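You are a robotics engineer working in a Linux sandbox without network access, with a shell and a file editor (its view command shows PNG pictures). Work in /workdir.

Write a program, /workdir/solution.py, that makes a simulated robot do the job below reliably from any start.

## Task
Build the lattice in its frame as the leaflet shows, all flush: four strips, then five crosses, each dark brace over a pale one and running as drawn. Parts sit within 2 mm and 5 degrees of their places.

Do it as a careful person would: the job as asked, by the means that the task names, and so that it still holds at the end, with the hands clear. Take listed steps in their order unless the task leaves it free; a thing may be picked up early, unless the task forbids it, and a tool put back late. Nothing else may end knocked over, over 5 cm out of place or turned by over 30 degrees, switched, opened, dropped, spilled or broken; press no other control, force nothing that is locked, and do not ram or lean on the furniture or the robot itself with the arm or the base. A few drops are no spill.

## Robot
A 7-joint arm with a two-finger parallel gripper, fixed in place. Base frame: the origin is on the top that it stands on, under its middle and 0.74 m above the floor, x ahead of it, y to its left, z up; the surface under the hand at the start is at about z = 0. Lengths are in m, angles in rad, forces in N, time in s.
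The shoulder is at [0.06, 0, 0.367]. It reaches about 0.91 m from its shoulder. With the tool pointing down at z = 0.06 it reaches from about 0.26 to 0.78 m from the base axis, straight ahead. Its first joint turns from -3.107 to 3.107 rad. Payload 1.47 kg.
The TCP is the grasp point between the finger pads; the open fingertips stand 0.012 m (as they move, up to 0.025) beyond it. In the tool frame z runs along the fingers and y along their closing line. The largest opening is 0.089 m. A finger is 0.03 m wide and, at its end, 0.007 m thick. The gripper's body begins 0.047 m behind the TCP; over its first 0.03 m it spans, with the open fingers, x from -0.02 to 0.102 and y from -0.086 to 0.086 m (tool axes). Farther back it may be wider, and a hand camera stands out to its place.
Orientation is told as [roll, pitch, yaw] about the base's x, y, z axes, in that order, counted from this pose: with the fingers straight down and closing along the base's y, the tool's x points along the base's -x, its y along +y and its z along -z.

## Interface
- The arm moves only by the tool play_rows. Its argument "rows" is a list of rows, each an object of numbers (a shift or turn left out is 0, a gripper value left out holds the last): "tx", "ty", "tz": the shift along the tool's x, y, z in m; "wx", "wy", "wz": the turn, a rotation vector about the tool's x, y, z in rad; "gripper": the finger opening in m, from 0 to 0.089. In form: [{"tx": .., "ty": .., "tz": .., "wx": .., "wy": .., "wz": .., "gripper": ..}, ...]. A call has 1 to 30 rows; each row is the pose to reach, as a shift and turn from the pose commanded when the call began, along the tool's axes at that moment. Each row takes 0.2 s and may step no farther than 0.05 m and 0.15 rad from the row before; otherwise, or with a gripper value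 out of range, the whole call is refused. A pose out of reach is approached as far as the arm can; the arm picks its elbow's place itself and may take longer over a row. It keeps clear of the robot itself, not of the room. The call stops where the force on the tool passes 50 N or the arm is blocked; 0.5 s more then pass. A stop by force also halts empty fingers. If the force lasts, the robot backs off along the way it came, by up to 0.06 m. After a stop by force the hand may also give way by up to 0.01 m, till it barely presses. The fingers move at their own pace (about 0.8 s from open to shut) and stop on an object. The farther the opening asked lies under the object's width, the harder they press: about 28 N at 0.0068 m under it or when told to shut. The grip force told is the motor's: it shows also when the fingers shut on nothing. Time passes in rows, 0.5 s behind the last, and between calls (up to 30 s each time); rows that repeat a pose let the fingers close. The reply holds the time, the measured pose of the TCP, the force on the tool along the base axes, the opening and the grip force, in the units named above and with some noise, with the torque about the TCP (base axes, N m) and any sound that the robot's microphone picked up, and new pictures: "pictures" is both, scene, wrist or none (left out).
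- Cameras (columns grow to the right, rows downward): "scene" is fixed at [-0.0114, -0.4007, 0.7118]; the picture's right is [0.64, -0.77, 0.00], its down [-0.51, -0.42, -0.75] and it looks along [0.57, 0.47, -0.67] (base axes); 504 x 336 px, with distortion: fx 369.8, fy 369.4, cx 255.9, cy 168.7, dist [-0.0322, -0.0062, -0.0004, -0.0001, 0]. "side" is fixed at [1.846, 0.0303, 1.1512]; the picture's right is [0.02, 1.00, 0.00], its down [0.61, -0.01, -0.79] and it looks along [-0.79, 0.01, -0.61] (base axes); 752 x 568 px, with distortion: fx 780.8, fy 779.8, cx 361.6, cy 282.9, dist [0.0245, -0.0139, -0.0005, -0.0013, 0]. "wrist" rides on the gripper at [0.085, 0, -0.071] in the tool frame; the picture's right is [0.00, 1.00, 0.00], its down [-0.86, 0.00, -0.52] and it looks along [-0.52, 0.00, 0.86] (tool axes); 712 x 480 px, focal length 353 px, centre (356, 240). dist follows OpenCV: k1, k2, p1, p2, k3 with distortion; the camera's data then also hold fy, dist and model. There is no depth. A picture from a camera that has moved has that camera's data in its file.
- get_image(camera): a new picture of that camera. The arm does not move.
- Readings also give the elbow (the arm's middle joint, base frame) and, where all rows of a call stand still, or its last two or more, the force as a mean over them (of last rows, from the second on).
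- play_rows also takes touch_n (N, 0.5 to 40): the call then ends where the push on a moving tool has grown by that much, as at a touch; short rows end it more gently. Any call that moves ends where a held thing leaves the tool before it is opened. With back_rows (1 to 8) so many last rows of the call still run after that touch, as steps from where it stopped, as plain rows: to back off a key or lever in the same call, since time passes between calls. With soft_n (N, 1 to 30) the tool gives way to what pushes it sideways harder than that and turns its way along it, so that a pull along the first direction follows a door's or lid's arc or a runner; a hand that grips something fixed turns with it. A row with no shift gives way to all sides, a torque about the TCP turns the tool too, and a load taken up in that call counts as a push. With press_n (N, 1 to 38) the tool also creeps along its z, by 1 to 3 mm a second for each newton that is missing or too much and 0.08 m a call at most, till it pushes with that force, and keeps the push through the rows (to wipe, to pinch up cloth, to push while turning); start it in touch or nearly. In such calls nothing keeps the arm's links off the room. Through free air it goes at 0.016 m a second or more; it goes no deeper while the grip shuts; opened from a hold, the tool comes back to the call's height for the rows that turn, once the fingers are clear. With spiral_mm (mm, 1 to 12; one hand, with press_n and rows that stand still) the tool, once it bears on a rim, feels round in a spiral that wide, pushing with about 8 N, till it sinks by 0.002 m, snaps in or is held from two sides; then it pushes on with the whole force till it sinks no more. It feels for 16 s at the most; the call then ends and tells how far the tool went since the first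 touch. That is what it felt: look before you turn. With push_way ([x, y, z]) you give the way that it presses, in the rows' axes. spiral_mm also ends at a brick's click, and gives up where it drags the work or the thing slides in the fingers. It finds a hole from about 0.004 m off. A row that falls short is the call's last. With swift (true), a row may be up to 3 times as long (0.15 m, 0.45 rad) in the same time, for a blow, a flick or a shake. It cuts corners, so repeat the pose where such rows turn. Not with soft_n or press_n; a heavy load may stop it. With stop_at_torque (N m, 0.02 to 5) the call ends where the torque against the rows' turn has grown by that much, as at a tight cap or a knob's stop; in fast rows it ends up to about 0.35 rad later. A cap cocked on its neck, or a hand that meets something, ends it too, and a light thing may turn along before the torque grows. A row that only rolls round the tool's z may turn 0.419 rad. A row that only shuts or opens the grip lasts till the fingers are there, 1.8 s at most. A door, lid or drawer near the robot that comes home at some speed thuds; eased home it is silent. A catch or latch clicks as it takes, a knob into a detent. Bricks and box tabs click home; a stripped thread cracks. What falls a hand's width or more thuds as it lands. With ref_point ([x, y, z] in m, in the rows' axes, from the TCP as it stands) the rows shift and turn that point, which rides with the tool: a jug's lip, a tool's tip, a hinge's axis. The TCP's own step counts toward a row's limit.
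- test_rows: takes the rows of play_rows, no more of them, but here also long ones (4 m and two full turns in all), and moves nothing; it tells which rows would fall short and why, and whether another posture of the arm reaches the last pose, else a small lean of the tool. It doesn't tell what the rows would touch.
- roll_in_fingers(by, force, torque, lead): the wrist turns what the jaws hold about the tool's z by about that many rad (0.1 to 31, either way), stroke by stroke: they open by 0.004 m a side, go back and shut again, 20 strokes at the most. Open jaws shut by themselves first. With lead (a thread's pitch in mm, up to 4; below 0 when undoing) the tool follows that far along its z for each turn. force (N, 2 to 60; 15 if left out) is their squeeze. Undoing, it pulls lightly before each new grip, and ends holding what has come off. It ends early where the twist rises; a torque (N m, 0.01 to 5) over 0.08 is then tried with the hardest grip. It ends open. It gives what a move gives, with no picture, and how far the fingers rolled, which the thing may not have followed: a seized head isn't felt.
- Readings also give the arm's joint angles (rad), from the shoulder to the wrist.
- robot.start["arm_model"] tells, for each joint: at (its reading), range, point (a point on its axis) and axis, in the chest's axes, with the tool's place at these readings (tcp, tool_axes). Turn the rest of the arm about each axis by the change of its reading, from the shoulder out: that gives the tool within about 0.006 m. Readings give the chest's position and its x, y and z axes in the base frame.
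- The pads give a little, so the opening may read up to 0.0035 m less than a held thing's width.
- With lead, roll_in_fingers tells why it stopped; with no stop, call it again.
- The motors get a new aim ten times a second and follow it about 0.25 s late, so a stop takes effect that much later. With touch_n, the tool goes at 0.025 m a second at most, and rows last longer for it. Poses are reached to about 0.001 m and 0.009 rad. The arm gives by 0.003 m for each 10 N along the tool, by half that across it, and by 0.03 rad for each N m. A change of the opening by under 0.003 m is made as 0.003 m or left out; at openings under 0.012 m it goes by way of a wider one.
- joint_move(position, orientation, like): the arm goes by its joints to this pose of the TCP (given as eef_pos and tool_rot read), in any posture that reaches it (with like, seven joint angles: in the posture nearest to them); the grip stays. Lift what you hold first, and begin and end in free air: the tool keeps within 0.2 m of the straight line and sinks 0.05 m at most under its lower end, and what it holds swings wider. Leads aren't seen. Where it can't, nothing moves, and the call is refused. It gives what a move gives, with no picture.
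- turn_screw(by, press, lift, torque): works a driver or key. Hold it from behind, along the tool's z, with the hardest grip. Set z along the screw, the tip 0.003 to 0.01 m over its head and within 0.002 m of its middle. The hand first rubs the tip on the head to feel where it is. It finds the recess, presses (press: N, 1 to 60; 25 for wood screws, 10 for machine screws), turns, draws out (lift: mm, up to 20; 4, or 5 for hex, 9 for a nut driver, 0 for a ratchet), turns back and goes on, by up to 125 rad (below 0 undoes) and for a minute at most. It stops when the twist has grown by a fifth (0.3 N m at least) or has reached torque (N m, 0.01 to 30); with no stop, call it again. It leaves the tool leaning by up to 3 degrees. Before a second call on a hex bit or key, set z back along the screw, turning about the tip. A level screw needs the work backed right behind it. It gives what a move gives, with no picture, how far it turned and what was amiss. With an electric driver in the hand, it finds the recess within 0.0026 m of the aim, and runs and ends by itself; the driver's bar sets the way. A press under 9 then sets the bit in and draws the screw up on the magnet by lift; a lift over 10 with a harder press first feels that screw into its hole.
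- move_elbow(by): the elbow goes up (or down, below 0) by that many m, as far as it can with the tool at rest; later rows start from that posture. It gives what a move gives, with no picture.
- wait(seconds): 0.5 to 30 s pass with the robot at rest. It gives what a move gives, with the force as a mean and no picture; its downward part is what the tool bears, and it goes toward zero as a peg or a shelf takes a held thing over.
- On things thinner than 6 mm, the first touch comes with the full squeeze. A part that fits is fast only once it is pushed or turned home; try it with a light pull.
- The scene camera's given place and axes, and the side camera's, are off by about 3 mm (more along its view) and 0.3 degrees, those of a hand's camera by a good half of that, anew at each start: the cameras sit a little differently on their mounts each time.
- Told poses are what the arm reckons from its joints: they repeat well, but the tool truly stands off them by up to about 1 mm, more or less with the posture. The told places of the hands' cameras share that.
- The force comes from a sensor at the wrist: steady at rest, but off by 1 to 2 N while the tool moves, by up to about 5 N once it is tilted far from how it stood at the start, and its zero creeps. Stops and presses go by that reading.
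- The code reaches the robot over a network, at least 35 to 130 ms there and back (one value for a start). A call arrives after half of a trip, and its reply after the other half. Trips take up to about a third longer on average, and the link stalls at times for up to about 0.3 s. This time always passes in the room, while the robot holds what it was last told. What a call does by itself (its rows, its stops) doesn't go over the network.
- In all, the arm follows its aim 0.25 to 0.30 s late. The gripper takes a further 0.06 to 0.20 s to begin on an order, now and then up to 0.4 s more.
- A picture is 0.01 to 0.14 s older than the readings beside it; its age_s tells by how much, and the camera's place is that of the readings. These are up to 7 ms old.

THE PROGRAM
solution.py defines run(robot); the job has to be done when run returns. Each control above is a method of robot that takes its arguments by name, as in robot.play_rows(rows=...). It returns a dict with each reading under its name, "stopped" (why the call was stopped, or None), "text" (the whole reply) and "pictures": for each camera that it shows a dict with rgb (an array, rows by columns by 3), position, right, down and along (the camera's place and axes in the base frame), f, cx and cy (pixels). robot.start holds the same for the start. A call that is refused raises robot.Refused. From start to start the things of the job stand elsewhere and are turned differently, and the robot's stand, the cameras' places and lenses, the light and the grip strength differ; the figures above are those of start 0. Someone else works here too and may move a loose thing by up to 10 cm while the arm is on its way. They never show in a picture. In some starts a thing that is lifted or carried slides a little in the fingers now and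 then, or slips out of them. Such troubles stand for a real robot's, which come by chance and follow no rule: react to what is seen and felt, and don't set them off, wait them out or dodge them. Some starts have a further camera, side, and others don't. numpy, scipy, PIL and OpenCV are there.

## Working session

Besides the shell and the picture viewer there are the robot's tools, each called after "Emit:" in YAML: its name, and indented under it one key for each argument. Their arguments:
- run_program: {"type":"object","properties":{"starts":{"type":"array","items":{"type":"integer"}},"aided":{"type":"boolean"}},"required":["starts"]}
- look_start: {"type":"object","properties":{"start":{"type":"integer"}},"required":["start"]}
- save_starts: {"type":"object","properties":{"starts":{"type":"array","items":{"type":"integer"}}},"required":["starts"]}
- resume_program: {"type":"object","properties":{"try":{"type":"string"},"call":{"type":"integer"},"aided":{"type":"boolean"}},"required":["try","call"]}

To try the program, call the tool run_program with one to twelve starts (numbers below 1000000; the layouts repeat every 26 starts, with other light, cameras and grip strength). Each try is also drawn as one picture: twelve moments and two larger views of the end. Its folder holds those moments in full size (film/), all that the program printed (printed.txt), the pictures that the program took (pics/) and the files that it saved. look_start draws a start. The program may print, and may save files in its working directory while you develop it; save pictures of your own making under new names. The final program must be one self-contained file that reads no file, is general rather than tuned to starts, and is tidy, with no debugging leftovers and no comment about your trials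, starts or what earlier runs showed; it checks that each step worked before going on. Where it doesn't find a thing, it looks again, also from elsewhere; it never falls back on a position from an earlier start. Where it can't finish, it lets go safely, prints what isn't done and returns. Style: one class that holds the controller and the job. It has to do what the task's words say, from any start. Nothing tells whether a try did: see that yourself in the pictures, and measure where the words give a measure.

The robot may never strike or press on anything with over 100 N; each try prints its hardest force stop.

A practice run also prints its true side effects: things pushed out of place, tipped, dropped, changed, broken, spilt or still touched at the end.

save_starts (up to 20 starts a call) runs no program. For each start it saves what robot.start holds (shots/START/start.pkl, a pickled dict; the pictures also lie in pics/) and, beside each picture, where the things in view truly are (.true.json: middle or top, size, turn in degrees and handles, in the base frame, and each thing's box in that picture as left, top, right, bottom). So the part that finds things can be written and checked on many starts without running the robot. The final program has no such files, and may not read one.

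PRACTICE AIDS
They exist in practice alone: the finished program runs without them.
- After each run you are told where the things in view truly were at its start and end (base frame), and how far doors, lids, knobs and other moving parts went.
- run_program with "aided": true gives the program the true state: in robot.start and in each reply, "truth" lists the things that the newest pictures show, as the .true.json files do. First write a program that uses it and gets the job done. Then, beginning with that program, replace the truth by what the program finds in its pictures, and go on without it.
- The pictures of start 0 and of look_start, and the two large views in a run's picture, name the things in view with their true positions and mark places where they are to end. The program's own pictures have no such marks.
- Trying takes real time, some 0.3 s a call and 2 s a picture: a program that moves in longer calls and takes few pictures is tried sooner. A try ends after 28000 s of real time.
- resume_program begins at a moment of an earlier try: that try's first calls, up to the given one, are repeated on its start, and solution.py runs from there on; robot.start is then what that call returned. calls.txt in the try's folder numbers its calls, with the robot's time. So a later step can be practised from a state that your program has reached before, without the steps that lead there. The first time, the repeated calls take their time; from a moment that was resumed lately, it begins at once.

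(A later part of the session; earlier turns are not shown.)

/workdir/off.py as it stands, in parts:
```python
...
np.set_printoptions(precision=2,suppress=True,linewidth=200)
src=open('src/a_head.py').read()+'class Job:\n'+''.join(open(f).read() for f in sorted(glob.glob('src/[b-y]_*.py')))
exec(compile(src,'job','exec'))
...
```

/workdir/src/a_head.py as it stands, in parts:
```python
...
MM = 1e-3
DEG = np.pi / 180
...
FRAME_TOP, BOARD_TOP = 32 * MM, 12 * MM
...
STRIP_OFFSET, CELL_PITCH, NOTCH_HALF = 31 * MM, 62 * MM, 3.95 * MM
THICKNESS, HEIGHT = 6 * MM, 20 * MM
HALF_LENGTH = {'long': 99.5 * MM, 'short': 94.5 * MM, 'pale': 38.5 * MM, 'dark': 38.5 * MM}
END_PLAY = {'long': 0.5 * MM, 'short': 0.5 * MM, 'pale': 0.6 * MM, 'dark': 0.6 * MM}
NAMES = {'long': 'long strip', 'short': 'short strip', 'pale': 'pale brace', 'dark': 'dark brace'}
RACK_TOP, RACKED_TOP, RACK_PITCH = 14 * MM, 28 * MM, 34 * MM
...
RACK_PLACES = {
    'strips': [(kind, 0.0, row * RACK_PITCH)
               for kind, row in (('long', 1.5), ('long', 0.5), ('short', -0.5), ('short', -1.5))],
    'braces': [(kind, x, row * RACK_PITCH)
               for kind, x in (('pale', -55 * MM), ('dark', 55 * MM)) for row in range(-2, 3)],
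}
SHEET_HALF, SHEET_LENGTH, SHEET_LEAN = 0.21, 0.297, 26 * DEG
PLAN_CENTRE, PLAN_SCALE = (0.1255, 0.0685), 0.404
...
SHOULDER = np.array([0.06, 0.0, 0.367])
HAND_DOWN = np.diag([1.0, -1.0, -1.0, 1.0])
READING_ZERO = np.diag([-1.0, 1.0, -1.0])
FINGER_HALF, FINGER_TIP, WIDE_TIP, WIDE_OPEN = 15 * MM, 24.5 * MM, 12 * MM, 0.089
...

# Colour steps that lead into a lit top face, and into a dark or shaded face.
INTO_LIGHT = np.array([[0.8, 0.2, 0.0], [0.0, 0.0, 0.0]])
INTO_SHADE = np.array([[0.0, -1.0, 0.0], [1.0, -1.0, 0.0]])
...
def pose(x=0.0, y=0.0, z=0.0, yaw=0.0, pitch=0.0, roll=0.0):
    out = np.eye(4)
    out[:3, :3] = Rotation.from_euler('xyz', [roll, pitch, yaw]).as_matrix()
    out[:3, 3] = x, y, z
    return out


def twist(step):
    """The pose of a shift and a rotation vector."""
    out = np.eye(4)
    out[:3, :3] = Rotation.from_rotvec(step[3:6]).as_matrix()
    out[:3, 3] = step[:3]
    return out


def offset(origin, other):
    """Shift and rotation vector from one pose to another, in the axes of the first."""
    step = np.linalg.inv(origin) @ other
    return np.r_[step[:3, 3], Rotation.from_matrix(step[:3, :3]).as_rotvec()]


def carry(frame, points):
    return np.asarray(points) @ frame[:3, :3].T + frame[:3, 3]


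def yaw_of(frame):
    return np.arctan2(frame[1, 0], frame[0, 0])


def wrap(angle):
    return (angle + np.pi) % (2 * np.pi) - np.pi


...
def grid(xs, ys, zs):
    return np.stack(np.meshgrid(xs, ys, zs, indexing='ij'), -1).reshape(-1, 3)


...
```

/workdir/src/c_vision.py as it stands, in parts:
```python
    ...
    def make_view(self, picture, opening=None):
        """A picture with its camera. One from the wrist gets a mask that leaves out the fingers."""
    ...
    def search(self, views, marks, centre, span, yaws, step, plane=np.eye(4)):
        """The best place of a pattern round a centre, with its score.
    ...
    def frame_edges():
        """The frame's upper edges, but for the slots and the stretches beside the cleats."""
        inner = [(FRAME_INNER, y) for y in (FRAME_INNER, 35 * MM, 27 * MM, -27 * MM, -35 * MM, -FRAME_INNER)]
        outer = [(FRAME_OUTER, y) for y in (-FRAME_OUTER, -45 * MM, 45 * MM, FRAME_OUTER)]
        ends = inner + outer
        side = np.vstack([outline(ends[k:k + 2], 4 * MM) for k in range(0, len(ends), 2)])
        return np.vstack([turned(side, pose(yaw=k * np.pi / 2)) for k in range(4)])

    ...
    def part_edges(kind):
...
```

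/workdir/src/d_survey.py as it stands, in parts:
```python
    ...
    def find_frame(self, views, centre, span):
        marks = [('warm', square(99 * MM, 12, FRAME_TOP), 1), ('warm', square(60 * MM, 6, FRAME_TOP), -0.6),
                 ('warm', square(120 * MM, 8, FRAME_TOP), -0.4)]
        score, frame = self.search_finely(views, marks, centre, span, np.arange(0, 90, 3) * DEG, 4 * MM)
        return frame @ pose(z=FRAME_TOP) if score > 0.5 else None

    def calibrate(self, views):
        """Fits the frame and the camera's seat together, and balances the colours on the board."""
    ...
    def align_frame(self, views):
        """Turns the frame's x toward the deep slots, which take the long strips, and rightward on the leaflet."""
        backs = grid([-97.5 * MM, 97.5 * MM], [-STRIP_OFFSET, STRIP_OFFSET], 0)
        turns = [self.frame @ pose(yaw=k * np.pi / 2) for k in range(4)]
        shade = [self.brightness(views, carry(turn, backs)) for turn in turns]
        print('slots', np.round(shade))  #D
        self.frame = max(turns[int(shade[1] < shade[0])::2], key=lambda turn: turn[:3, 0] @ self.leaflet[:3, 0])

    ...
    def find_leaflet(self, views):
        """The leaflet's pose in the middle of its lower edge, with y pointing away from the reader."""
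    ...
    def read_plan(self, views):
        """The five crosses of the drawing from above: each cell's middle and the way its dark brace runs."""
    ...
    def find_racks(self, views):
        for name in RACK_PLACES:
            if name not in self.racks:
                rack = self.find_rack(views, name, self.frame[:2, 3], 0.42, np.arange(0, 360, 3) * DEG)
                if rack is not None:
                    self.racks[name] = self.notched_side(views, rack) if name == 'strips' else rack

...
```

```bash
cd /workdir && cat > src/b_motion.py <<'E'
    """The controller and the job. A step that fails raises RuntimeError."""

    def __init__(self, robot):
        self.robot = robot
        self.mount = np.eye(4)              # the wrist camera's true seat, from its told one
        self.gain = np.ones(3, np.float32)  # its colour balance
        self.frame = self.leaflet = self.plan = None
        self.racks, self.taken, self.done = {}, set(), []
        self.held = None                    # the held part's pose in the tool frame
        self.kind, self.by_ends = None, False
        self.tip = FINGER_TIP
        self.read(robot.start)
        self.aim = self.tool
        self.n = 0  #D
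        np.set_printoptions(precision=2, suppress=True, linewidth=200)  #D

    def say(self, *a):  #D
        print('[%d %.0fs]' % (self.n, self.reply['time_s']), *a)  #D
  #D
    def dump(self, tag):  #D
        views, traces, gaps, x = self.dbg  #D
        im = np.clip(views[0]['rgb'][:, :, ::-1], 0, 255).astype(np.uint8).copy()  #D
        for h, g in zip(traces[0][1], gaps):  #D
            cv2.circle(im, tuple(np.round(h).astype(int)), 1, (255, 0, 0) if abs(g) < .8 else (0, 0, 255), -1)  #D
        cv2.imwrite('d%03d_%s.jpg' % (self.n, tag), im)  #D
  #D
    # ------------------------------------------------------------------ moving

    def read(self, reply):
        self.reply = reply
        self.tool = pose(*reply['eef_pos'], *reply['tool_rot'][::-1])
        self.tool[:3, :3] = self.tool[:3, :3] @ READING_ZERO
        self.opening = reply['gripper_width']
        self.force = np.array(reply.get('mean force', reply['ft_force']), float)

    def play(self, poses, grip=None, **options):
        """Moves through poses in one call. Returns whether the last one was reached."""
        rows = [dict(zip(('tx', 'ty', 'tz', 'wx', 'wy', 'wz'), map(float, offset(self.aim, p)))) for p in poses]
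        if grip is not None:
            rows[0]['gripper'] = grip
        self.read(self.robot.play_rows(rows=rows, **options))
        self.n += 1  #D
        reached = not self.reply['stopped'] and 'out of reach' not in self.reply['text']
        if not reached: self.say('STOP', self.reply['stopped'], self.force, self.tool[:3, 3] * 1e3, [k for k in self.reply if 'reach' in k])  #D
        for k in self.reply:  #D
            if k not in ('text','time_s','eef_pos','tool_rot','ft_force','ft_torque','gripper_width','grasp_force','joint angles','elbow','chest position','chest axes','truth','pictures','mean force','stopped'): self.say('KEY', k, self.reply[k])  #D
        self.aim = poses[-1] if reached else self.tool
        return reached

    @staticmethod
    def line(start, goal, step, turn=0.13):
        change = offset(start, goal)
        count = int(max(np.linalg.norm(change[:3]) / step, np.linalg.norm(change[3:]) / turn)) + 1
        return [start @ twist(change * k / count) for k in range(1, count + 1)]

    def follow(self, poses, grip=None, **options):
        return all(self.play(poses[k:k + 20], grip, **options) for k in range(0, len(poses), 20))

    def move(self, goal, step=0.03, grip=None, **options):
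        return self.follow(self.line(self.aim, goal, step) + [goal] * 2, grip, **options)

    def set_grip(self, opening):
        self.play([self.aim] * 4, opening)

    def rise(self, height):
        if self.aim[2, 3] < height - MM:
            self.move(pose(z=height - self.aim[2, 3]) @ self.aim, 0.015)

    @staticmethod
    def wrist_turn(tool):
        """The direction from the shoulder to the wrist, and about what the last joint reads."""
        wrist = tool[:3, 3] - 0.247 * tool[:3, 2] - SHOULDER
        bearing = np.arctan2(wrist[1], wrist[0])
        return bearing, wrap(bearing - yaw_of(tool))

    def margin(self, tool):
        """How far a pose is from the limits of the arm's reach and from the things that stand tall."""
        axis = tool[:3, 2]
        knee = tool[:3, 3] - 0.247 * axis
        outward = (knee - SHOULDER) * [1, 1, 0]
        outward -= axis * (outward @ axis)
        wrist = knee - 0.076 * outward / np.linalg.norm(outward)
        stretch = np.linalg.norm(wrist - SHOULDER)
        centres, radii = np.vstack([carry(tool, HAND_BALLS[:, :3]), wrist]), np.r_[HAND_BALLS[:, 3], 0.06]
        if self.held is not None:
            ends = grid([-HALF_LENGTH[self.kind], HALF_LENGTH[self.kind]], 0, -HEIGHT / 2)
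            centres, radii = np.vstack([centres, carry(tool @ self.held, ends)]), np.r_[radii, 0.01, 0.01]
        gaps = np.linalg.norm(np.maximum(abs(centres - PLATE_CENTRE) - PLATE_HALF, 0), axis=1)
        if self.leaflet is not None:
            x, y, z = carry(np.linalg.inv(self.leaflet), centres).T
            across = np.max([z * np.sin(SHEET_LEAN) - y * np.cos(SHEET_LEAN), z - LEAFLET_TOP, y - LEAFLET_DEPTH], axis=0)
            along = abs(x) - SHEET_HALF
            gaps = np.minimum(gaps, np.where(along > 0, np.hypot(along, np.maximum(across, 0)), across))
        return min(0.634 - stretch, stretch - 0.168, (gaps - radii).min() - 0.005, 0.1 * (2.45 - abs(self.wrist_turn(tool)[1])))

    def sweep(self, start, goal):
        """Poses along a straight line, with the hand turning the way that the last joint allows."""
        yaws = [np.subtract(*self.wrist_turn(end)) for end in (start, goal)]
        leans = [pose(yaw=-yaw) @ pose(*-end[:3, 3]) @ end for yaw, end in zip(yaws, (start, goal))]
        shift, lean = goal[:3, 3] - start[:3, 3], offset(*leans)
        count = int(max(np.linalg.norm(shift) / 0.035, (abs(yaws[1] - yaws[0]) + np.linalg.norm(lean)) / 0.13)) + 1
        return [pose(*start[:3, 3] + shift * s, yaws[0] + (yaws[1] - yaws[0]) * s) @ leans[0] @ twist(lean * s)
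                for s in np.arange(1, count + 1) / count]

    def travel(self, goal, grip=None, **options):
        """Goes to a pose above the things on the bench, by the lowest way that is clear."""
        if abs(self.reply['joint angles'][2]) > 0.6 and self.aim[2, 3] > TRAVEL_HEIGHT - 0.02:
            self.read(self.robot.move_elbow(by=0.1))
            self.n += 1  #D
            self.say('elbow', self.reply['joint angles'])  #D
        routes = []
        for height in (TRAVEL_HEIGHT, 0.2, HIGH):
            ends = [pose(z=max(0, height - end[2, 3])) @ end for end in (self.aim, goal)]
            hubs = [pose(*self.frame[:2, 3] - end[:2, 3]) @ end for end in ends]
            for stops in (ends, [ends[0], *hubs, ends[1]]):
                stops = [self.aim, *stops, goal]
                routes.append([p for a, b in zip(stops, stops[1:]) for p in self.sweep(a, b)])
        allowed = min(0, self.margin(self.aim), self.margin(goal)) - 3 * MM
        route = max(routes, key=lambda poses: min(allowed, *map(self.margin, poses)))
        if route is not routes[0]: self.say('route', [r is route for r in routes].index(True), min(map(self.margin, route)))  #D
        if not self.follow(route + [goal], grip, **options):
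            raise RuntimeError('the arm was stopped on its way')

    def look(self):
        self.n += 1  #D
        return self.make_view(self.robot.get_image(camera='wrist')['pictures']['wrist'], self.opening)

    def look_at(self, point, height, yaw):
        """Takes a picture of a point from as near to this height and this side as the arm can get."""
        def cost(tool):
            return 100 * max(0, 0.01 - self.margin(tool)) + abs(wrap(yaw_of(tool) - yaw)) + 5 * tool[2, 3]
        self.travel(min((pose(*point[:2], z, turn) @ pose(x=(z + 0.071 - point[2]) * np.tan(slant) - 0.085) @ HAND_DOWN
                         for z in (height, max(height, 0.25), max(height, HIGH))
                         for turn in yaw + np.arange(12) * np.pi / 6 for slant in (0.42, 0.3, 0.55)), key=cost))
        return self.look()

E
cat > src/e_job.py <<'E'
    # ------------------------------------------------------------------ the survey

    def survey(self):
        pictures = self.robot.start['pictures']
        views = [self.make_view(picture, self.opening if name == 'wrist' else None)
                 for name, picture in pictures.items() if name != 'side']
        self.frame = self.find_frame(views, (0.3, 0), 0.7)
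        if self.frame is None:
            raise RuntimeError('the frame was not found')
        x, y = self.frame[:2, 3]
        bearing = np.arctan2(y, x - SHOULDER[0])
        self.rise(0.38)
        self.jump(pose(x, y, 0.38, bearing - 135 * DEG) @ HAND_DOWN)
        views = []
        for turn in (-135, -45, 45, 135):
            self.travel(pose(x, y, HIGH, bearing + turn * DEG) @ HAND_DOWN)
            views.append(self.look())
        self.frame = self.find_frame(views, (x, y), 0.05)
        self.calibrate(views)
        views = [{k: v for k, v in view.items() if k != 'warm'} for view in views]
        self.leaflet = self.find_leaflet(views)
        self.find_racks(views)
        for height, turn in ((0.2, 90), (0.2, 0), (0.2, -90), (0.12, -45), (0.12, 45)):
            self.travel(pose(*self.frame[:2, 3], height, bearing + turn * DEG) @ HAND_DOWN)
            views.append(self.look())
        self.calibrate(views[4:] + [dict(v, rgb=v['rgb'] / 1) for v in views[:4]])
        self.align_frame(views)
        drawing = carry(self.leaflet @ pose(roll=np.pi / 2 - SHEET_LEAN), [*PLAN_CENTRE, 0])
        self.plan = self.read_plan([self.look_at(drawing, 0.2, yaw_of(self.leaflet) - np.pi / 2)])
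        self.say('frame', self.frame[:2, 3] * 1e3, yaw_of(self.frame) / DEG, 'plan', [int(a / DEG) for c, a in self.plan])  #D
        self.tip = self.touch(self.frame @ pose(x=-99 * MM, yaw=np.pi / 2)) - FRAME_TOP
        self.say('tip', self.tip)  #D

    def jump(self, tool):
        bearing, turn = self.wrist_turn(tool)
        angles = Rotation.from_matrix(tool[:3, :3] @ READING_ZERO).as_euler('xyz')
        self.read(self.robot.joint_move(position=tool[:3, 3].tolist(), orientation=angles.tolist(),
                                        like=[float(bearing), 0, 0, 2.1, 0, 1.1, float(turn)]))
        self.n += 1  #D
        self.aim = tool

    # ------------------------------------------------------------------ handling a part

    def either_way(self, place, grip):
        """The place as it is or turned end for end, whichever suits the arm in this grip."""
        return max((place, place @ pose(yaw=np.pi)), key=lambda way: self.ease(way @ grip))

    def ease(self, tool):
        room = min(self.margin(tool), self.margin(pose(z=0.04) @ tool))
        return min(room, 0) + 0.1 * min(room, 0.02) - 1e-4 * abs(self.wrist_turn(tool)[1]) + (room > 0)

    def choose_grip(self, kind, part, goal):
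        """The most upright grip that the arm can take and bring to the goal: by the faces, else by the ends."""
        grips = []
        for lean in np.array([0, -3, 3, -6, 6, -9, -12, 9, 12]) * DEG:
            depth = min(8 * MM if kind == 'dark' else 10 * MM, 12.5 * MM - FINGER_HALF * abs(np.sin(lean)))
            shift = {'long': -15 * MM, 'short': -10 * MM}.get(kind, 0)
            grips.append((False, pose(x=-shift, z=-depth, pitch=lean) @ HAND_DOWN @ pose(z=-self.tip)))
        if kind in ('pale', 'dark'):
            for lean in np.arange(0, 40, 3) * -DEG:
                depth = 11 * MM - 9 * MM * abs(np.sin(lean))
                grips.append((True, pose(z=-depth, yaw=np.pi / 2, pitch=lean) @ HAND_DOWN @ pose(x=6 * MM, z=8.8 * MM - self.tip)))
        for by_ends, grip in grips:
            start, end = self.either_way(part, grip), self.either_way(goal, grip)
            if min(self.ease(start @ grip), self.ease(end @ grip)) > 0.5:
                return by_ends, grip, start
        raise RuntimeError(f'a {NAMES[kind]} is out of reach')

    def find_part(self, views, kind, near, span):
        """The exact pose of a part that stands near this one, or None."""
        material, half, z = 'dark' if kind == 'dark' else 'pale', HALF_LENGTH[kind], near[2, 3]
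        top = grid(np.linspace(-1, 1, 14) * (half - 3 * MM), [-1.5 * MM, 1.5 * MM], z)
        tips = grid([2 * MM - half, half - 2 * MM], 0, z)
        marks = [(material, top, 1), (material, top * [1, 3.2, 1], -0.7),
                 (material, tips, 0.3), (material, tips * [(half + 2 * MM) / (half - 2 * MM), 1, 1], -0.3)]
        score, rough = self.search(views, marks, near[:2, 3], span, yaw_of(near) + np.arange(-4, 5) * 0.7 * MM / half * 1.5, 0.7 * MM)
        part, share = self.fit(views, self.part_edges(kind), rough @ pose(z=z), [1.5 * MM, MM, 0.5 * MM, 0, 0.003, 0.02],
                               (6, 3, 2, 2), dark=kind == 'dark')
        self.say('part', kind, 'score %.2f share %.2f' % (score, share), 'rough', offset(near, rough @ pose(z=z))[[0, 1, 5]] * 1e3, 'fit', offset(near, part) * 1e3, 'grow %.2f' % self.dbg[3][6])  #D
        self.dump('part')  #D
        return part if score > 0.4 and share > 0.5 else None

    def pick(self, kind, goal):
        name = 'strips' if kind in ('long', 'short') else 'braces'
        spots = {place: self.racks[name] @ pose(*place[1:], RACKED_TOP)
                 for place in RACK_PLACES[name] if place[0] == kind and (name, place) not in self.taken}
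        place = min(spots, key=lambda p: abs(np.linalg.norm(spots[p][:2, 3] - SHOULDER[:2]) - 0.4))
        self.by_ends, grip, part = self.choose_grip(kind, spots[place], goal)
        self.say('PICK', place, 'ends' if self.by_ends else 'faces', 'lean %.0f' % np.degrees(np.arccos(-grip[2, 2])), 'q7 %.1f' % self.wrist_turn(part @ grip)[1], 'margin %.3f' % self.margin(part @ grip))  #D
        self.travel(pose(z=0.04) @ part @ grip, WIDE_OPEN if self.by_ends else 0.018)
        part = self.find_part([self.look()], kind, part, 10 * MM)
        if part is None:
            raise RuntimeError('part not seen')
        self.move(pose(z=0.016) @ part @ grip, 0.012)
        if not self.move(part @ grip, 3 * MM, touch_n=6):
            raise RuntimeError('fingers blocked')
        before = self.tool
        self.set_grip(0.066 if self.by_ends else 0.0)
        self.say('grip', self.opening, self.reply['grasp_force'], 'F', self.force, 'err', offset(part @ grip, before) * 1e3, offset(before, self.tool) * 1e3, 'q', self.reply['joint angles'])  #D
        if abs(self.opening - (2 * HALF_LENGTH[kind] if self.by_ends else THICKNESS)) > 3.6 * MM:
            raise RuntimeError('nothing gripped')
        self.kind, self.held = kind, np.linalg.inv(grip) @ pose(*-offset(part, self.tool @ np.linalg.inv(grip))[:3] * [not self.by_ends, self.by_ends, 1])
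        self.taken.add((name, place))
        self.move(self.aim @ pose(z=-0.01) if False else pose(z=0.012) @ self.aim, 3 * MM)
        self.rise(TRAVEL_HEIGHT)

    def measure_held(self, view):
        spread = [0.5 * MM, 2 * MM, 2 * MM, 0.05, 0.02, 0.03] if self.by_ends else [3 * MM, 0.5 * MM, 2 * MM, 0, 0.03, 0.004]
        guess = view['tool'] @ self.held
        part, share = self.fit([view], self.part_edges(self.kind), guess, spread, (8, 4, 2, 2), self.kind == 'dark', True)
        self.say('held share %.2f' % share, offset(guess, part) * 1e3, 'grow %.2f' % self.dbg[3][6], 'w', self.opening)  #D
        self.dump('held')  #D
        return np.linalg.inv(view['tool']) @ part

    def insert(self, place):
        """Sets the held part into its place: one end goes in first and bears on the wall, then the other follows."""
        half, grip = HALF_LENGTH[self.kind], np.linalg.inv(self.held)
        goal = self.either_way(self.frame @ place, grip)
        self.travel(pose(z=0.075) @ goal @ grip)
        view = self.look()
        frame, share = self.fit([view], self.frame_edges(), self.frame, [2 * MM, 2 * MM, MM, 2e-3, 2e-3, 0.01], (6, 3, 2))
        self.say('frame share %.2f' % share, offset(self.frame, frame) * 1e3, 'q', self.reply['joint angles'])  #D
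        self.dump('frame')  #D
        goal = frame @ np.linalg.inv(self.frame) @ goal
        goal = pose(*goal[:3, 3], yaw_of(goal))
        self.held = self.measure_held(view)
        grip = np.linalg.inv(self.held)
        dip, wall = 3 * MM, half + END_PLAY[self.kind]
        tilt = dip / half

        def tool(x, z, pitch):
            return goal @ pose(x, 0, z, pitch=pitch) @ pose(-half, 0, HEIGHT) @ grip

        def rep(tag):  #D
            e = carry(np.linalg.inv(goal) @ self.tool @ self.held, [[half, 0, -HEIGHT], [-half, 0, -HEIGHT]]) * 1e3 - [[half * 1e3, 0, 0], [-half * 1e3, 0, 0]]  #D
            self.say('  ', tag, e[0], e[1], 'F', (self.force - rest) @ goal[:3, :3], 'T', ((np.array(self.reply['ft_torque']) - rest_t) @ goal[:3, :3]))  #D
        self.move(tool(wall - 2.5 * MM, 2.5 * MM, tilt), 0.012)
        for attempt in range(15):
            ends = carry(np.linalg.inv(goal) @ self.tool @ self.held, grid([-half, half], 0, -HEIGHT))[:, 1]
            if attempt == 0: true_goal = goal  #D
            ends = carry(np.linalg.inv(true_goal) @ self.tool @ self.held, grid([-half, half], 0, -HEIGHT))[:, 1]
            self.say('   settle', ends * 1e3)  #D
            if abs(ends).max() < 0.35 * MM:
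                break
            goal = goal @ pose(y=-0.4 * ends.mean(), yaw=-0.4 * (ends[1] - ends[0]) / (2 * half))
            above = tool(wall - 2.5 * MM, 2.5 * MM, tilt)
            self.play([pose(z=2 * MM) @ above @ twist(np.random.uniform(-1, 1, 6) * [2 * MM, 3 * MM, 0, 0, 0, 0.03]), above, above, above])
        aimed = goal
        rest, rest_t = self.force, np.array(self.reply['ft_torque'])
        steps = [('B', wall - 2.5 * MM, -dip, tilt), ('C', wall + 0.3 * MM - dip * tilt, -dip, tilt), ('D', wall + 0.3 * MM, -dip - 0.5 * MM, 0), ('E', half, -5 * MM, 0)]
        for tag, x, z, pitch in steps:
            goal = aimed
            target = tool(x, z, pitch)
            self.follow(self.line(self.aim, target, 1.5 * MM, tilt / 3) + [target] * 2, touch_n=12)
            goal = true_goal
            rep(tag)  #D
        goal = aimed
        corners = carry(grip, grid([-FINGER_HALF, FINGER_HALF] if self.by_ends else 0, 0, self.tip - 8.8 * MM * self.by_ends))
        proud = 1.5 * MM - corners[:, 2].min() if self.by_ends or self.kind == 'dark' else 0.5 * MM
        self.move(tool(half, proud - HEIGHT, 0), 2 * MM, touch_n=12)
        goal = true_goal
        rep('F')  #D
        self.measure_held(self.look())  #D
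        self.set_grip(WIDE_OPEN if self.by_ends else 0.015)
        self.held = None
        self.move(pose(z=0.022) @ self.aim, 6 * MM)
        return goal

    def touch(self, spot):
        """Presses on a spot with the shut fingers. Returns the tool's height there."""
        tool = self.either_way(spot, HAND_DOWN) @ HAND_DOWN @ pose(z=-self.tip)
        above = pose(z=0.016) @ tool
        if np.linalg.norm(offset(self.aim, above)[:2]) < 0.15 and np.linalg.norm(offset(self.aim, above)[3:]) < 0.8 and self.aim[2, 3] < 0.1:
            self.set_grip(0.0)
            self.move(above, 0.02)
        else:
            self.travel(above, 0.0)
        rest = self.force
        self.move(pose(z=-4 * MM) @ tool, 2 * MM, touch_n=20)
        height, push = self.tool[2, 3], self.force[2] - rest[2]
        self.say('  touch %.1f' % ((height - tool[2, 3]) * 1e3), 'F', self.force - rest)  #D
        self.move(above, 0.01)
        return height

    def run(self):
        self.survey()
        steps = [('long', pose(y=y)) for y in (STRIP_OFFSET, -STRIP_OFFSET)]
        steps += [('short', pose(x=x, yaw=np.pi / 2)) for x in (STRIP_OFFSET, -STRIP_OFFSET)]
        steps += [('pale', pose(*cell, yaw=-way)) for cell, way in self.plan]
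        steps += [('dark', pose(*cell, yaw=way)) for cell, way in self.plan]
        for kind, place in steps:
            self.pick(kind, self.frame @ place)
            goal = self.insert(place)
            for x in ((-CELL_PITCH, CELL_PITCH) if kind in ('long', 'short') else (0,)):
                self.touch(goal @ pose(x=x))
        self.look_at(self.frame[:3, 3], 0.2, 0)


def run(robot):
    LatticeJob(robot).run()
E
python3 - <<'E'
s=open('src/a_head.py').read()
s=s.replace("SHEET_HALF, SHEET_LENGTH, SHEET_LEAN = 0.21, 0.297, 26 * DEG","SHEET_HALF, SHEET_LEAN, LEAFLET_TOP, LEAFLET_DEPTH = 0.21, 26 * DEG, 0.267, 0.195")
s=s.replace("\n# Colour steps","""HAND_BALLS = MM * np.array([  # x, y, z and radius, in the tool frame
    (0, 0, 5, 22), (0, 50, -30, 30), (0, -50, -30, 30), (0, 25, -75, 42), (0, -25, -75, 42), (92, 0, -85, 32),
    (-25, 0, -105, 42), (0, 0, -150, 50), (0, 0, -200, 50), (0, 0, -250, 55)])
PLATE_CENTRE, PLATE_HALF = np.array([0.005, 0.04, 0.05]), np.array([0.135, 0.17, 0.05])
TRAVEL_HEIGHT, HIGH = 0.1, 0.36

# Colour steps""",1)
open('src/a_head.py','w').write(s)
E
cat > build.py <<'E'
import glob,sys
src=open('src/a_head.py').read()+'class LatticeJob:\n'+''.join(open(f).read() for f in sorted(glob.glob('src/[b-y]_*.py')))
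if len(sys.argv)>1: src=''.join(l for l in src.splitlines(True) if not l.rstrip().endswith('#D'))
compile(src,'s','exec'); open('solution.py','w').write(src); print(len(src.splitlines()),'lines')
E
python3 build.py
```

```text
760 lines
```

Emit:
run_program:
  starts: [0]

```text
start 0: the program ran to its end; ended at 674 s after 368 calls; force stops 0; side effects: none; picture: runs/009_start0/film.png
truly, at the start (base frame, m): long lattice strip middle [0.407, -0.097, 0.018], turned 104.0 degrees; long lattice strip middle [0.374, -0.105, 0.018], turned 104.0 degrees; short lattice strip middle [0.341, -0.113, 0.018], turned 104.0 degrees; short lattice strip middle [0.308, -0.122, 0.018], turned 104.0 degrees; pale brace middle [0.653, 0.234, 0.018], turned 124.0 degrees; pale brace middle [0.681, 0.253, 0.018], turned 124.0 degrees; pale brace middle [0.709, 0.272, 0.018], turned 124.0 degrees; pale brace middle [0.737, 0.291, 0.018], turned 124.0 degrees; pale brace middle [0.766, 0.311, 0.018], turned 124.0 degrees; dark brace middle [0.591, 0.325, 0.018], turned 124.0 degrees; dark brace middle [0.619, 0.344, 0.018], turned 124.0 degrees; dark brace middle [0.647, 0.363, 0.018], turned 124.0 degrees; dark brace middle [0.676, 0.382, 0.018], turned 124.0 degrees; dark brace middle [0.704, 0.402, 0.018], turned 124.0 degrees; leaflet middle [0.303, 0.364, 0.133], turned 30.0 degrees; brace rack middle [0.678, 0.318, 0.007], turned 34.0 degrees
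truly, at the end (base frame, m): long lattice strip middle [0.47, 0.124, 0.022], turned -135.0 degrees; long lattice strip middle [0.514, 0.08, 0.022], turned -135.0 degrees; short lattice strip middle [0.513, 0.124, 0.022], turned 135.0 degrees; short lattice strip middle [0.47, 0.081, 0.022], turned 135.0 degrees; pale brace middle [0.491, 0.015, 0.022], turned -90.0 degrees; pale brace middle [0.404, 0.103, 0.022], turned 180.0 degrees; pale brace middle [0.492, 0.102, 0.022], turned -180.0 degrees; pale brace middle [0.579, 0.102, 0.022], turned -180.0 degrees; pale brace middle [0.491, 0.189, 0.022], turned 90.0 degrees; dark brace middle [0.491, 0.015, 0.022], turned -180.0 degrees; dark brace middle [0.404, 0.104, 0.033], turned -90.0 degrees; dark brace middle [0.492, 0.102, 0.022], turned -90.0 degrees; dark brace middle [0.579, 0.102, 0.022], turned 90.0 degrees; dark brace middle [0.491, 0.19, 0.022], turned 180.0 degrees; strip rack middle [0.358, -0.109, 0.007], turned 14.0 degrees; brace rack middle [0.677, 0.316, 0.007], turned 34.0 degrees
   -0.21 -8.99] grow -0.08
[347 636s] KEY joints allow a turn about the tool's z of [3.316, -3.142]
[348 638s] KEY joints allow a turn about the tool's z of [3.316, -3.142]
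[349 640s] KEY joints allow a turn about the tool's z of [3.316, -3.142]
[349 640s] grip 0.0768 28.0 F [-0.38  0.45  2.62] err [-2.37  0.15  4.77 -3.18 -8.8  -2.33] [ 2.17 -0.17 -3.06 -4.75  4.01 -0.94] q [0.644, 1.342, -0.185, 0.84, 0.25, 0.721, -0.14]
[350 642s] KEY joints allow a turn about the tool's z of [3.316, -3.142]
[351 644s] KEY joints allow a turn about the tool's z of [3.316, -3.142]
[352 647s] KEY joints allow a turn about the tool's z of [5.061, -2.443]
[353 647s] frame share 0.93 [-0.77  0.56  0.12  0.4   0.2   0.82] q [0.08, 0.387, 0.279, 2.302, 0.344, 0.407, -1.536]
[353 647s] held share 0.94 [-0.28  0.75 -0.51 -9.89 13.37 -3.47] grow 0.04 w 0.0768
[354 649s] KEY joints allow a turn about the tool's z of [5.061, -2.443]
[354 649s]    settle [-0.26 -0.48]
[355 651s] KEY joints allow a turn about the tool's z of [5.061, -2.443]
[355 651s]    settle [-0.15 -0.01]
[356 652s] KEY joints allow a turn about the tool's z of [5.061, -2.443]
[356 652s]    B [-2.52 -0.21 -5.34] [-2.25 -0.35  1.04] F [-0.08  0.1   0.2 ] T [0.01 0.02 0.  ]
[357 654s] KEY joints allow a turn about the tool's z of [5.061, -2.443]
[357 654s]    C [-0.65 -0.19 -5.18] [-0.38 -0.35  1.27] F [-0.15  0.1   0.16] T [ 0.   -0.01  0.  ]
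[358 656s] KEY joints allow a turn about the tool's z of [5.236, -2.618]
[358 656s]    D [ 0.07 -0.49 -6.17] [ 0.07 -0.61 -5.36] F [-0.17  0.1  -0.01] T [ 0.02 -0.03 -0.01]
[359 657s] KEY joints allow a turn about the tool's z of [5.236, -2.618]
[359 657s]    E [-0.67 -0.44 -7.29] [-0.67 -0.67 -6.64] F [ 0.92 -0.58  0.13] T [ 0.01 -0.03  0.02]
[360 658s] KEY joints allow a turn about the tool's z of [5.236, -2.618]
[360 658s]    F [-0.63 -0.42 -7.57] [-0.62 -0.69 -6.76] F [ 0.27 -0.53  2.34] T [-0.02 -0.02  0.01]
[361 658s] held share 0.90 [  0.16  -0.27  -0.08 -15.97  -5.39   2.43] grow 0.04 w 0.0768
[362 660s] KEY joints allow a turn about the tool's z of [5.236, -2.618]
[363 662s] KEY joints allow a turn about the tool's z of [5.236, -2.618]
[364 666s] KEY joints allow a turn about the tool's z of [3.316, -4.189]
[365 670s] KEY joints allow a turn about the tool's z of [3.316, -4.189]
[365 670s]   touch -0.1 F [-4.14 -1.2  13.63]
[366 671s] KEY joints allow a turn about the tool's z of [3.316, -4.189]
[367 674s] KEY joints allow a turn about the tool's z of [3.491, -3.316]
```

```bash
cd /workdir && sed -i "s/'mean force','stopped'): self.say/'mean force','stopped') and 'allow' not in k: self.say/" src/b_motion.py; grep -v KEY runs/009_start0/printed.txt > /tmp/p.txt; grep KEY runs/009_start0/printed.txt | grep -v allow | head -5; sed -n 1,62p /tmp/p.txt | cut -c1-190
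```

```text
[294 542s] KEY stopped in row 7 the force on the tool changed by as much as was asked; the commanded pose now lies on the row's line, as far along as the tool got
calibration 0.98 [ 1.98  1.74  3.02 -1.61  3.92  2.79] [0.92 0.96 0.97]
leaflet 1.75 [0.3  0.36] 29.25
rack strips 1.68 [ 0.36 -0.11] -166.5
notches 104.7205 0.6717377
rack braces 1.53 [0.68 0.32] 34.5
calibration 0.94 [ 1.99  1.16  2.94 -2.97  2.49  6.26] [0.95 0.99 1.  ]
slots [ 55. 206.  55. 206.]
plan 0.58 [-52.  -0.  37.  -1.  34.  -0.  63.   0. -45.]
[22 45s] frame [491.6  102.04] 44.4917515635016 plan [-45, 45, 45, 45, -45]
[24 52s]   touch 0.2 F [-3.97 -0.74 12.09]
[25 54s] tip 0.0247
[25 54s] PICK ('long', 0.0, 0.051000000000000004) faces lean 0 q7 1.0 margin 0.132
[27 56s] part long score 1.06 share 0.98 rough [1.17 1.88 0.  ] fit [ 1.96  1.99 -0.15 -0.    1.5  -1.29] grow 0.23
[30 62s] grip 0.006 26.4 F [0.04 0.23 0.04] err [-0.17  0.35  0.13 -4.01 -0.49 -4.87] [ 0.02 -0.1  -0.    1.02 -0.03  9.  ] q [0.096, 0.436, -0.288, 2.55, 0.606, 0.213, 0.576]
[34 71s] frame share 0.98 [-0.13  0.31  0.14 -2.57  1.6  -0.52] q [0.363, 0.291, -0.049, 2.353, 0.024, 0.501, -0.48]
[34 71s] held share 0.78 [ -0.03   0.71  -0.71  -0.   -16.79  -4.67] grow 0.21 w 0.006
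[35 73s]    settle [ 0.32 -0.09]
[36 75s]    B [-2.2  -0.37 -2.93] [-2.11  0.03  3.08] F [-0.21  0.12  0.23] T [ 0.   -0.06 -0.01]
[37 76s]    C [ 0.21 -0.49 -3.03] [ 0.3  -0.08  2.98] F [-0.33  0.12  0.08] T [-0.03 -0.07 -0.01]
[38 78s]    D [ 0.48  0.28 -3.77] [ 0.48  0.69 -3.13] F [-1.21 -0.24  0.23] T [-0.04 -0.   -0.04]
[39 79s]    E [ 0.48  0.2  -5.1 ] [ 0.48  0.21 -4.86] F [-0.68 -0.18  0.79] T [-0.06  0.01  0.01]
[40 82s]    F [  0.06  -0.18 -19.43] [  0.06   0.23 -19.59] F [-0.36  0.19  1.24] T [-0.06 -0.13 -0.01]
[41 82s] held share 0.75 [-0.06  0.01 -0.01  0.   -0.1   0.6 ] grow 0.33 w 0.006
[46 92s]   touch -0.3 F [-3.07 -1.95 10.62]
[50 101s]   touch -0.5 F [-2.14 -1.62  8.08]
[51 103s] PICK ('long', 0.0, 0.017) faces lean 0 q7 1.0 margin 0.104
[53 108s] part long score 1.03 share 1.00 rough [3.21 1.39 0.  ] fit [ 2.31  1.7  -0.06  0.   -2.62 -2.61] grow 0.18
[56 114s] grip 0.006 26.9 F [-0.15  0.08 -0.07] err [ 0.29 -0.26  0.38  2.   -2.62 -2.19] [-0.  0.  0. -0.  0. -0.] q [0.07, 0.398, -0.281, 2.634, 0.73, 0.162, 0.422]
[59 118s] elbow [0.358, 0.166, -0.649, 2.709, 0.332, 0.316, 0.733]
[61 123s] frame share 0.97 [ 0.07  0.18  0.07 -1.4   1.24  0.18] q [0.312, 0.37, -0.115, 2.234, 0.077, 0.539, -0.634]
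[61 123s] held share 0.80 [-0.31  0.63 -0.3  -0.    0.75 -3.87] grow 0.20 w 0.006
[62 125s]    settle [ 0.13 -0.26]
[63 127s]    B [-1.77 -0.4  -2.15] [-1.71 -0.01  2.77] F [-0.12  0.08  0.31] T [-0.01 -0.03  0.  ]
[64 128s]    C [ 0.35 -0.42 -3.12] [ 0.42 -0.02  2.21] F [-1.53  0.16  0.59] T [0.01 0.01 0.02]
[65 130s]    D [ 0.36 -0.34 -3.15] [ 0.36 -0.14 -3.  ] F [-2.31  0.23  1.24] T [ 0.03 -0.06 -0.01]
[66 132s]    E [ 0.29 -0.27 -5.45] [ 0.29 -0.07 -5.3 ] F [-0.69  0.22  0.37] T [ 0.   -0.01  0.  ]
[67 134s]    F [  0.08  -0.34 -19.35] [  0.08  -0.15 -19.2 ] F [-0.03  0.1  -0.02] T [-0.01  0.01 -0.01]
[68 134s] held share 0.74 [ 0.39 -0.01  0.04  0.    0.12  0.56] grow 0.33 w 0.006
[73 145s]   touch -0.2 F [-4.28 -0.18 10.7 ]
[77 154s]   touch -0.2 F [-4.22 -0.92  9.07]
[78 155s] PICK ('short', 0.0, -0.017) faces lean 0 q7 0.9 margin 0.075
[80 160s] part short score 0.81 share 1.00 rough [2.01 2.4  0.  ] fit [ 2.34  1.92  0.01 -0.   -1.09 -2.65] grow 0.20
[83 166s] grip 0.006 26.7 F [-0.28 -0.01 -0.07] err [-0.39 -0.3   0.12 -2.    0.91 -1.23] [ 0.  0. -0.  0.  0. -0.] q [0.054, 0.36, -0.267, 2.717, 0.862, 0.119, 0.283]
[86 171s] elbow [0.478, 0.089, -0.827, 2.815, 0.234, 0.274, 0.764]
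[88 174s] frame share 0.97 [ 0.08  0.25  0.29  0.86 -1.14  0.02] q [0.71, 0.414, -0.45, 2.217, 0.326, 0.574, 0.81]
[88 174s] held share 0.79 [-0.51 -0.12  0.27 -0.   -9.1  -6.72] grow -0.01 w 0.006
[89 176s]    settle [ 0.08 -0.13]
[90 178s]    B [-2.09  0.01 -2.82] [-2.    0.22  3.03] F [ 0.1  -0.1   0.09] T [-0.01  0.01 -0.01]
[91 179s]    C [ 0.46 -0.07 -3.08] [0.56 0.13 3.14] F [-0.47 -0.22  0.16] T [ 0.01  0.01 -0.02]
[92 181s]    D [ 0.5   0.11 -3.22] [ 0.5   0.31 -3.24] F [-0.83 -0.06  0.22] T [-0.01 -0.04 -0.01]
[93 182s]    E [-0.21 -0.04 -5.32] [-0.21  0.16 -5.34] F [-0.02 -0.12 -0.09] T [-0.01 -0.04 -0.01]
[94 185s]    F [ -0.14   0.1  -18.75] [ -0.14   0.3  -19.15] F [-0.06 -0.67  0.82] T [-0.01 -0.06  0.01]
[95 185s] held share 0.83 [ 0.26  0.62  0.14 -0.   -6.42 -0.12] grow -0.07 w 0.006
[100 196s]   touch -0.5 F [-3.9  -1.66 10.26]
[104 204s]   touch -0.3 F [-4.94 -0.65  9.49]
[105 206s] PICK ('short', 0.0, -0.051000000000000004) faces lean 0 q7 0.9 margin 0.050
[107 209s] part short score 0.68 share 1.00 rough [3.38 2.07 0.  ] fit [ 2.32  1.75 -0.1   0.   -1.09 -4.02] grow 0.14
[110 215s] grip 0.006 27.1 F [-0.25  0.25 -0.06] err [-0.1  -0.49  0.21 -0.   -1.09  3.4 ] [-0.05  0.19  0.1  -2.    0.   -2.  ] q [-0.009, 0.333, -0.23, 2.773, 1.042, 0.086, 0.073]
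[113 220s] elbow [0.559, -0.017, -1.061, 2.909, -0.068, 0.243, 0.906]
[115 223s] frame share 0.96 [ 0.29 -0.03  0.14  1.24 -0.76  0.32] q [0.812, 0.305, -0.599, 2.414, 0.361, 0.497, 0.71]
[115 223s] held share 0.78 [  0.1    0.23   0.41  -0.   -14.61  -7.91] grow -0.05 w 0.006
[116 225s]    settle [ 0.06 -0.42]
```

```bash
cd /workdir && grep -v -E "settle| B | C | E |frame share" /tmp/p.txt | sed -n '48,170p' | cut -c1-150
```

```text
[125 238s] held share 0.85 [-0.01  0.07  0.13 -0.    0.23  0.23] grow 0.04 w 0.006
[130 249s]   touch -0.3 F [-3.7  -1.76 12.36]
[134 258s]   touch -0.1 F [-4.55 -0.07 10.38]
[135 260s] PICK ('pale', -0.055, 0.068) faces lean 0 q7 1.3 margin 0.067
[137 262s] part pale score 1.17 share 1.00 rough [  0.22   1.55 -27.27] fit [ -1.39   1.     0.25   0.     0.02 -11.82] grow 0.10
[140 268s] grip 0.006 27.2 F [-0.12  0.29 -0.03] err [-0.48 -0.13  0.05 -0.    2.02  0.12] [ 0.   0.  -0.1  0.   0.  -0. ] q [0.698, 1.04, -0.436, 1.3
[145 278s] held share 0.67 [-0.61  0.86 -1.45  0.   11.4  -9.04] grow 0.00 w 0.006
[149 285s]    D [ 0.3  0.3 -2.6] [ 0.3   0.02 -2.64] F [-2.84  0.65  2.65] T [0.03 0.01 0.02]
[151 289s]    F [ -0.37   0.29 -19.87] [ -0.37   0.01 -19.76] F [-1.21 -0.07  0.72] T [-0.03  0.05 -0.02]
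[152 289s] held share 0.83 [  1.29  -0.27   1.74   0.   -25.73   0.01] grow -0.06 w 0.006
[157 299s]   touch -0.0 F [-3.   -1.29  9.79]
[158 301s] PICK ('pale', -0.055, 0.034) faces lean 0 q7 1.4 margin 0.034
[161 306s] part pale score 0.70 share 1.00 rough [-0.58  0.4   0.  ] fit [ -1.35   0.87  -0.    -0.     0.08 -12.2 ] grow 0.11
[164 312s] grip 0.006 27.7 F [-0.22  0.2  -0.4 ] err [-0.65  0.04 -0.    1.    2.08 -0.27] [ 0.14 -0.03 -0.1  -0.    0.    0.  ] q [0.651, 1.152, -0.4
[168 319s] held share 0.78 [-1.01  0.72 -1.3  -0.   15.34 -7.27] grow 0.11 w 0.006
[172 326s]    D [ 0.32  0.4  -2.83] [ 0.32  0.72 -2.58] F [-2.87  0.28  1.15] T [ 0.03 -0.01  0.  ]
[174 331s]    F [ -0.79   0.48 -18.55] [ -0.79   0.88 -18.06] F [-3.6  -1.12  3.82] T [-0.04  0.13 -0.03]
[175 331s] held share 0.59 [  3.38  -0.43   1.8   -0.   -49.35  -2.51] grow -0.16 w 0.006
[180 341s]   touch 0.2 F [-4.17 -0.92 12.98]
[181 343s] PICK ('pale', -0.055, 0.0) faces lean 0 q7 1.4 margin 0.001
[183 346s] part pale score 1.12 share 1.00 rough [ -1.55   0.22 -27.27] fit [ -1.16   0.78   0.    -0.    -0.3  -12.07] grow 0.12
[186 352s] grip 0.006 27.5 F [-0.33  0.43 -0.42] err [-0.46 -0.14 -0.5   0.   -0.3  -2.14] [0. 0. 0. 0. 0. 0.] q [0.595, 1.325, -0.457, 0.826, 0.508, 
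[190 358s] held share 0.74 [-0.8   0.77 -1.11 -0.   14.04 -7.96] grow 0.05 w 0.006
[197 370s]    D [ 0.45  0.1  -2.82] [ 0.45 -0.52 -2.67] F [-2.37  0.78  1.74] T [0.01 0.   0.01]
[199 374s]    F [ -0.81   0.22 -18.09] [ -0.8   -0.32 -17.39] F [-4.71  0.22  6.12] T [ 0.04  0.23 -0.01]
[200 374s] held share 0.62 [  3.6   -0.29   3.06   0.   -37.04  -1.43] grow -0.18 w 0.006
[205 384s]   touch -0.1 F [-4.47 -1.01 10.43]
[206 386s] PICK ('pale', -0.055, -0.034) ends lean 12 q7 -0.2 margin 0.010
[208 389s] part pale score 1.15 share 1.00 rough [-2.13  0.61  0.  ] fit [ -0.84   0.28   0.    -0.    -0.25 -11.4 ] grow 0.23
[211 394s] grip 0.0768 27.8 F [-0.04  0.39  0.12] err [ 0.29 -0.33 -0.07  1.8  -1.44  2.15] [ 0.12  0.06 -0.18 -0.   -0.    0.  ] q [0.492, 1.274, -0.
[215 401s] held share 0.89 [ -0.14   0.21  -0.16 -13.37  13.34 -10.45] grow 0.06 w 0.0768
[219 408s]    D [ 0.71 -0.9  -3.44] [ 0.72 -0.55 -3.32] F [-1.64 -2.37  0.07] T [-0.11  0.06 -0.09]
[221 411s]    F [-0.03 -0.08 -7.57] [-0.03  0.08 -7.59] F [-0.93 -1.35  0.78] T [-0.06  0.05 -0.03]
[222 411s] held share 0.85 [ 0.    0.35 -0.06 -8.15  4.61 -0.79] grow 0.08 w 0.0768
[226 422s]   touch -0.3 F [-4.19 -0.69  9.09]
[227 424s] PICK ('pale', -0.055, -0.068) ends lean 21 q7 -0.2 margin 0.009
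[229 427s] part pale score 1.07 share 1.00 rough [ -1.15   0.79 -27.27] fit [ -0.85   0.46  -0.03   0.     0.29 -10.28] grow 0.17
[232 433s] grip 0.0768 28.4 F [ 0.    0.15 -0.26] err [ 0.74 -0.32 -0.05  3.63 -1.52  0.15] [ 0.04 -0.   -0.09 -2.    0.    0.  ] q [0.459, 1.311, -0.
[236 440s] held share 0.76 [ -0.     0.09  -0.37   1.84   3.4  -20.36] grow -0.10 w 0.0768
[240 447s]    D [ 0.58  0.16 -3.3 ] [ 0.58  0.23 -3.33] F [-0.11 -0.59 -0.11] T [ 0.01 -0.04 -0.02]
[242 450s]    F [-0.32  0.26 -8.1 ] [-0.32  0.25 -8.13] F [ 1.15 -0.1   0.72] T [ 0.02 -0.03 -0.02]
[243 450s] held share 0.77 [ -0.04  -0.09   0.25 -22.51   3.08  13.42] grow 0.20 w 0.0768
[247 461s]   touch 0.1 F [-2.38 -1.77  8.81]
[248 462s] PICK ('dark', 0.055, 0.068) faces lean 0 q7 1.5 margin 0.064
[251 468s] part dark score 1.28 share 0.98 rough [-0.36  1.95  0.  ] fit [ -1.68   1.37  -0.65  -0.    -2.78 -14.05] grow 0.49
[254 474s] grip 0.006 27.4 F [-0.57  0.29 -0.44] err [ 0.03 -0.62 -0.45  1.98 -4.78 -0.11] [ 0.   0.   0.1 -2.   2.  -0. ] q [0.871, 0.986, -0.408, 1.
[258 481s] held share 0.47 [-0.21  0.26  0.38  0.   -0.35 -6.05] grow -0.42 w 0.006
[263 489s]    D [ 0.48  0.54 -2.82] [ 0.48  0.41 -2.7 ] F [-2.89  0.21  0.42] T [0.01 0.08 0.01]
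[265 492s]    F [ 0.35  0.5  -9.95] [ 0.35  0.38 -9.97] F [-1.31 -0.33  0.79] T [-0.01 -0.   -0.01]
[266 492s] held share 0.42 [ 0.98  0.19  0.6  -0.   -5.97 -4.02] grow 0.01 w 0.006
[271 502s]   touch -0.1 F [-4.09  0.02 10.75]
[272 504s] PICK ('dark', 0.055, 0.034) faces lean 0 q7 1.5 margin 0.049
[274 507s] part dark score 1.27 share 0.95 rough [0.04 2.52 0.  ] fit [ -1.59   1.68  -0.83  -0.    -3.36 -14.9 ] grow 0.64
[277 513s] grip 0.006 27.1 F [-0.43  0.35 -0.41] err [ 0.07 -0.21  0.27 -0.02 -1.36 -2.97] [-0.  0.  0.  0.  0. -0.] q [0.838, 1.1, -0.426, 1.267, 0.4
[282 523s] held share 0.39 [-0.8   0.66 -1.76 -0.   26.84 -3.97] grow 0.37 w 0.006
[286 530s]    D [ 2.17 -0.33 -3.57] [ 2.17 -0.66 -3.35] F [ 0.22 -0.05  0.73] T [ 0.   -0.01  0.  ]
[288 533s]    F [ 0.61 -0.3  -7.73] [ 0.62 -0.71 -8.2 ] F [-1.61  1.98 11.32] T [ 0.12 -0.35  0.09]
[289 533s] held share 0.44 [ -1.54   0.01   0.37  -0.   -75.49  -1.1 ] grow 0.36 w 0.006
[294 542s] STOP stopped in row 7: the force on the tool changed by as much as was asked; the commanded pose now lies on the row's line, as far along a
[294 542s]   touch 14.9 F [ 0.29 -0.02  2.47]
[295 544s] PICK ('dark', 0.055, 0.0) faces lean 0 q7 1.5 margin 0.016
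[298 550s] part dark score 1.27 share 0.91 rough [0.61 2.13 0.  ] fit [ -1.61   1.46  -0.59   0.    -2.68 -12.94] grow 0.76
[301 556s] grip 0.006 27.6 F [-0.3   0.58 -0.2 ] err [ 0.54  1.12  4.11 -7.    2.33 -4.  ] [ 0.08  0.06 -0.1  -0.04 -0.06  8.  ] q [0.777, 1.251, -0.4
[306 565s] held share 0.62 [-0.58  0.51 -1.68  0.   31.07 -2.51] grow 0.44 w 0.006
[313 576s]    D [-0.48  0.05 -4.27] [-0.47 -0.32 -3.34] F [-2.54  1.38  3.23] T [0.01 0.   0.04]
[315 579s]    F [-1.35  0.14 -9.44] [-1.34 -0.08 -8.36] F [-2.77  0.24  1.85] T [0.02 0.01 0.  ]
[316 579s] held share 0.55 [ -2.22   0.07  -0.21  -0.   -34.1   -1.25] grow 0.33 w 0.006
[321 589s]   touch -0.2 F [-3.03 -1.81 11.39]
[322 590s] PICK ('dark', 0.055, -0.034) ends lean 6 q7 -0.0 margin 0.000
[324 594s] part dark score 1.00 share 0.98 rough [-1.15  0.79  0.  ] fit [-1.1  -0.31 -0.13  0.   -0.32 -9.25] grow 0.04
[327 600s] grip 0.0768 27.9 F [-1.22  0.66  2.45] err [ -1.4    0.33   4.63  -2.01 -10.73   3.31] [ 1.47 -0.88 -2.88 -6.81  4.01 -1.97] q [0.634, 1.33
[331 607s] held share 0.76 [ -0.2   -0.15  -0.57 -14.74  11.32   0.32] grow -0.04 w 0.0768
[336 615s]    D [ 0.87 -1.31 -4.92] [ 0.87 -1.01 -5.27] F [-2.04 -2.83  0.74] T [-0.03  0.06 -0.09]
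[338 618s]    F [ 0.23 -0.99 -6.56] [ 0.23 -0.89 -6.45] F [-0.27 -1.87  4.46] T [-0.09  0.19 -0.01]
[339 618s] held share 0.80 [ -0.14  -0.84  -1.11 -34.11   4.82  -6.25] grow -0.13 w 0.0768
[343 629s]   touch 0.1 F [-4.1  -1.33 11.73]
[344 631s] PICK ('dark', 0.055, -0.068) ends lean 15 q7 -0.1 margin 0.002
[346 634s] part dark score 1.00 share 0.96 rough [-0.97 -0.18  0.  ] fit [-0.92 -0.69 -0.31 -0.   -0.21 -8.99] grow -0.08
[349 640s] grip 0.0768 28.0 F [-0.38  0.45  2.62] err [-2.37  0.15  4.77 -3.18 -8.8  -2.33] [ 2.17 -0.17 -3.06 -4.75  4.01 -0.94] q [0.644, 1.342, -0.
[353 647s] held share 0.94 [-0.28  0.75 -0.51 -9.89 13.37 -3.47] grow 0.04 w 0.0768
[358 656s]    D [ 0.07 -0.49 -6.17] [ 0.07 -0.61 -5.36] F [-0.17  0.1  -0.01] T [ 0.02 -0.03 -0.01]
[360 658s]    F [-0.63 -0.42 -7.57] [-0.62 -0.69 -6.76] F [ 0.27 -0.53  2.34] T [-0.02 -0.02  0.01]
[361 658s] held share 0.90 [  0.16  -0.27  -0.08 -15.97  -5.39   2.43] grow 0.04 w 0.0768
[365 670s]   touch -0.1 F [-4.14 -1.2  13.63]
```

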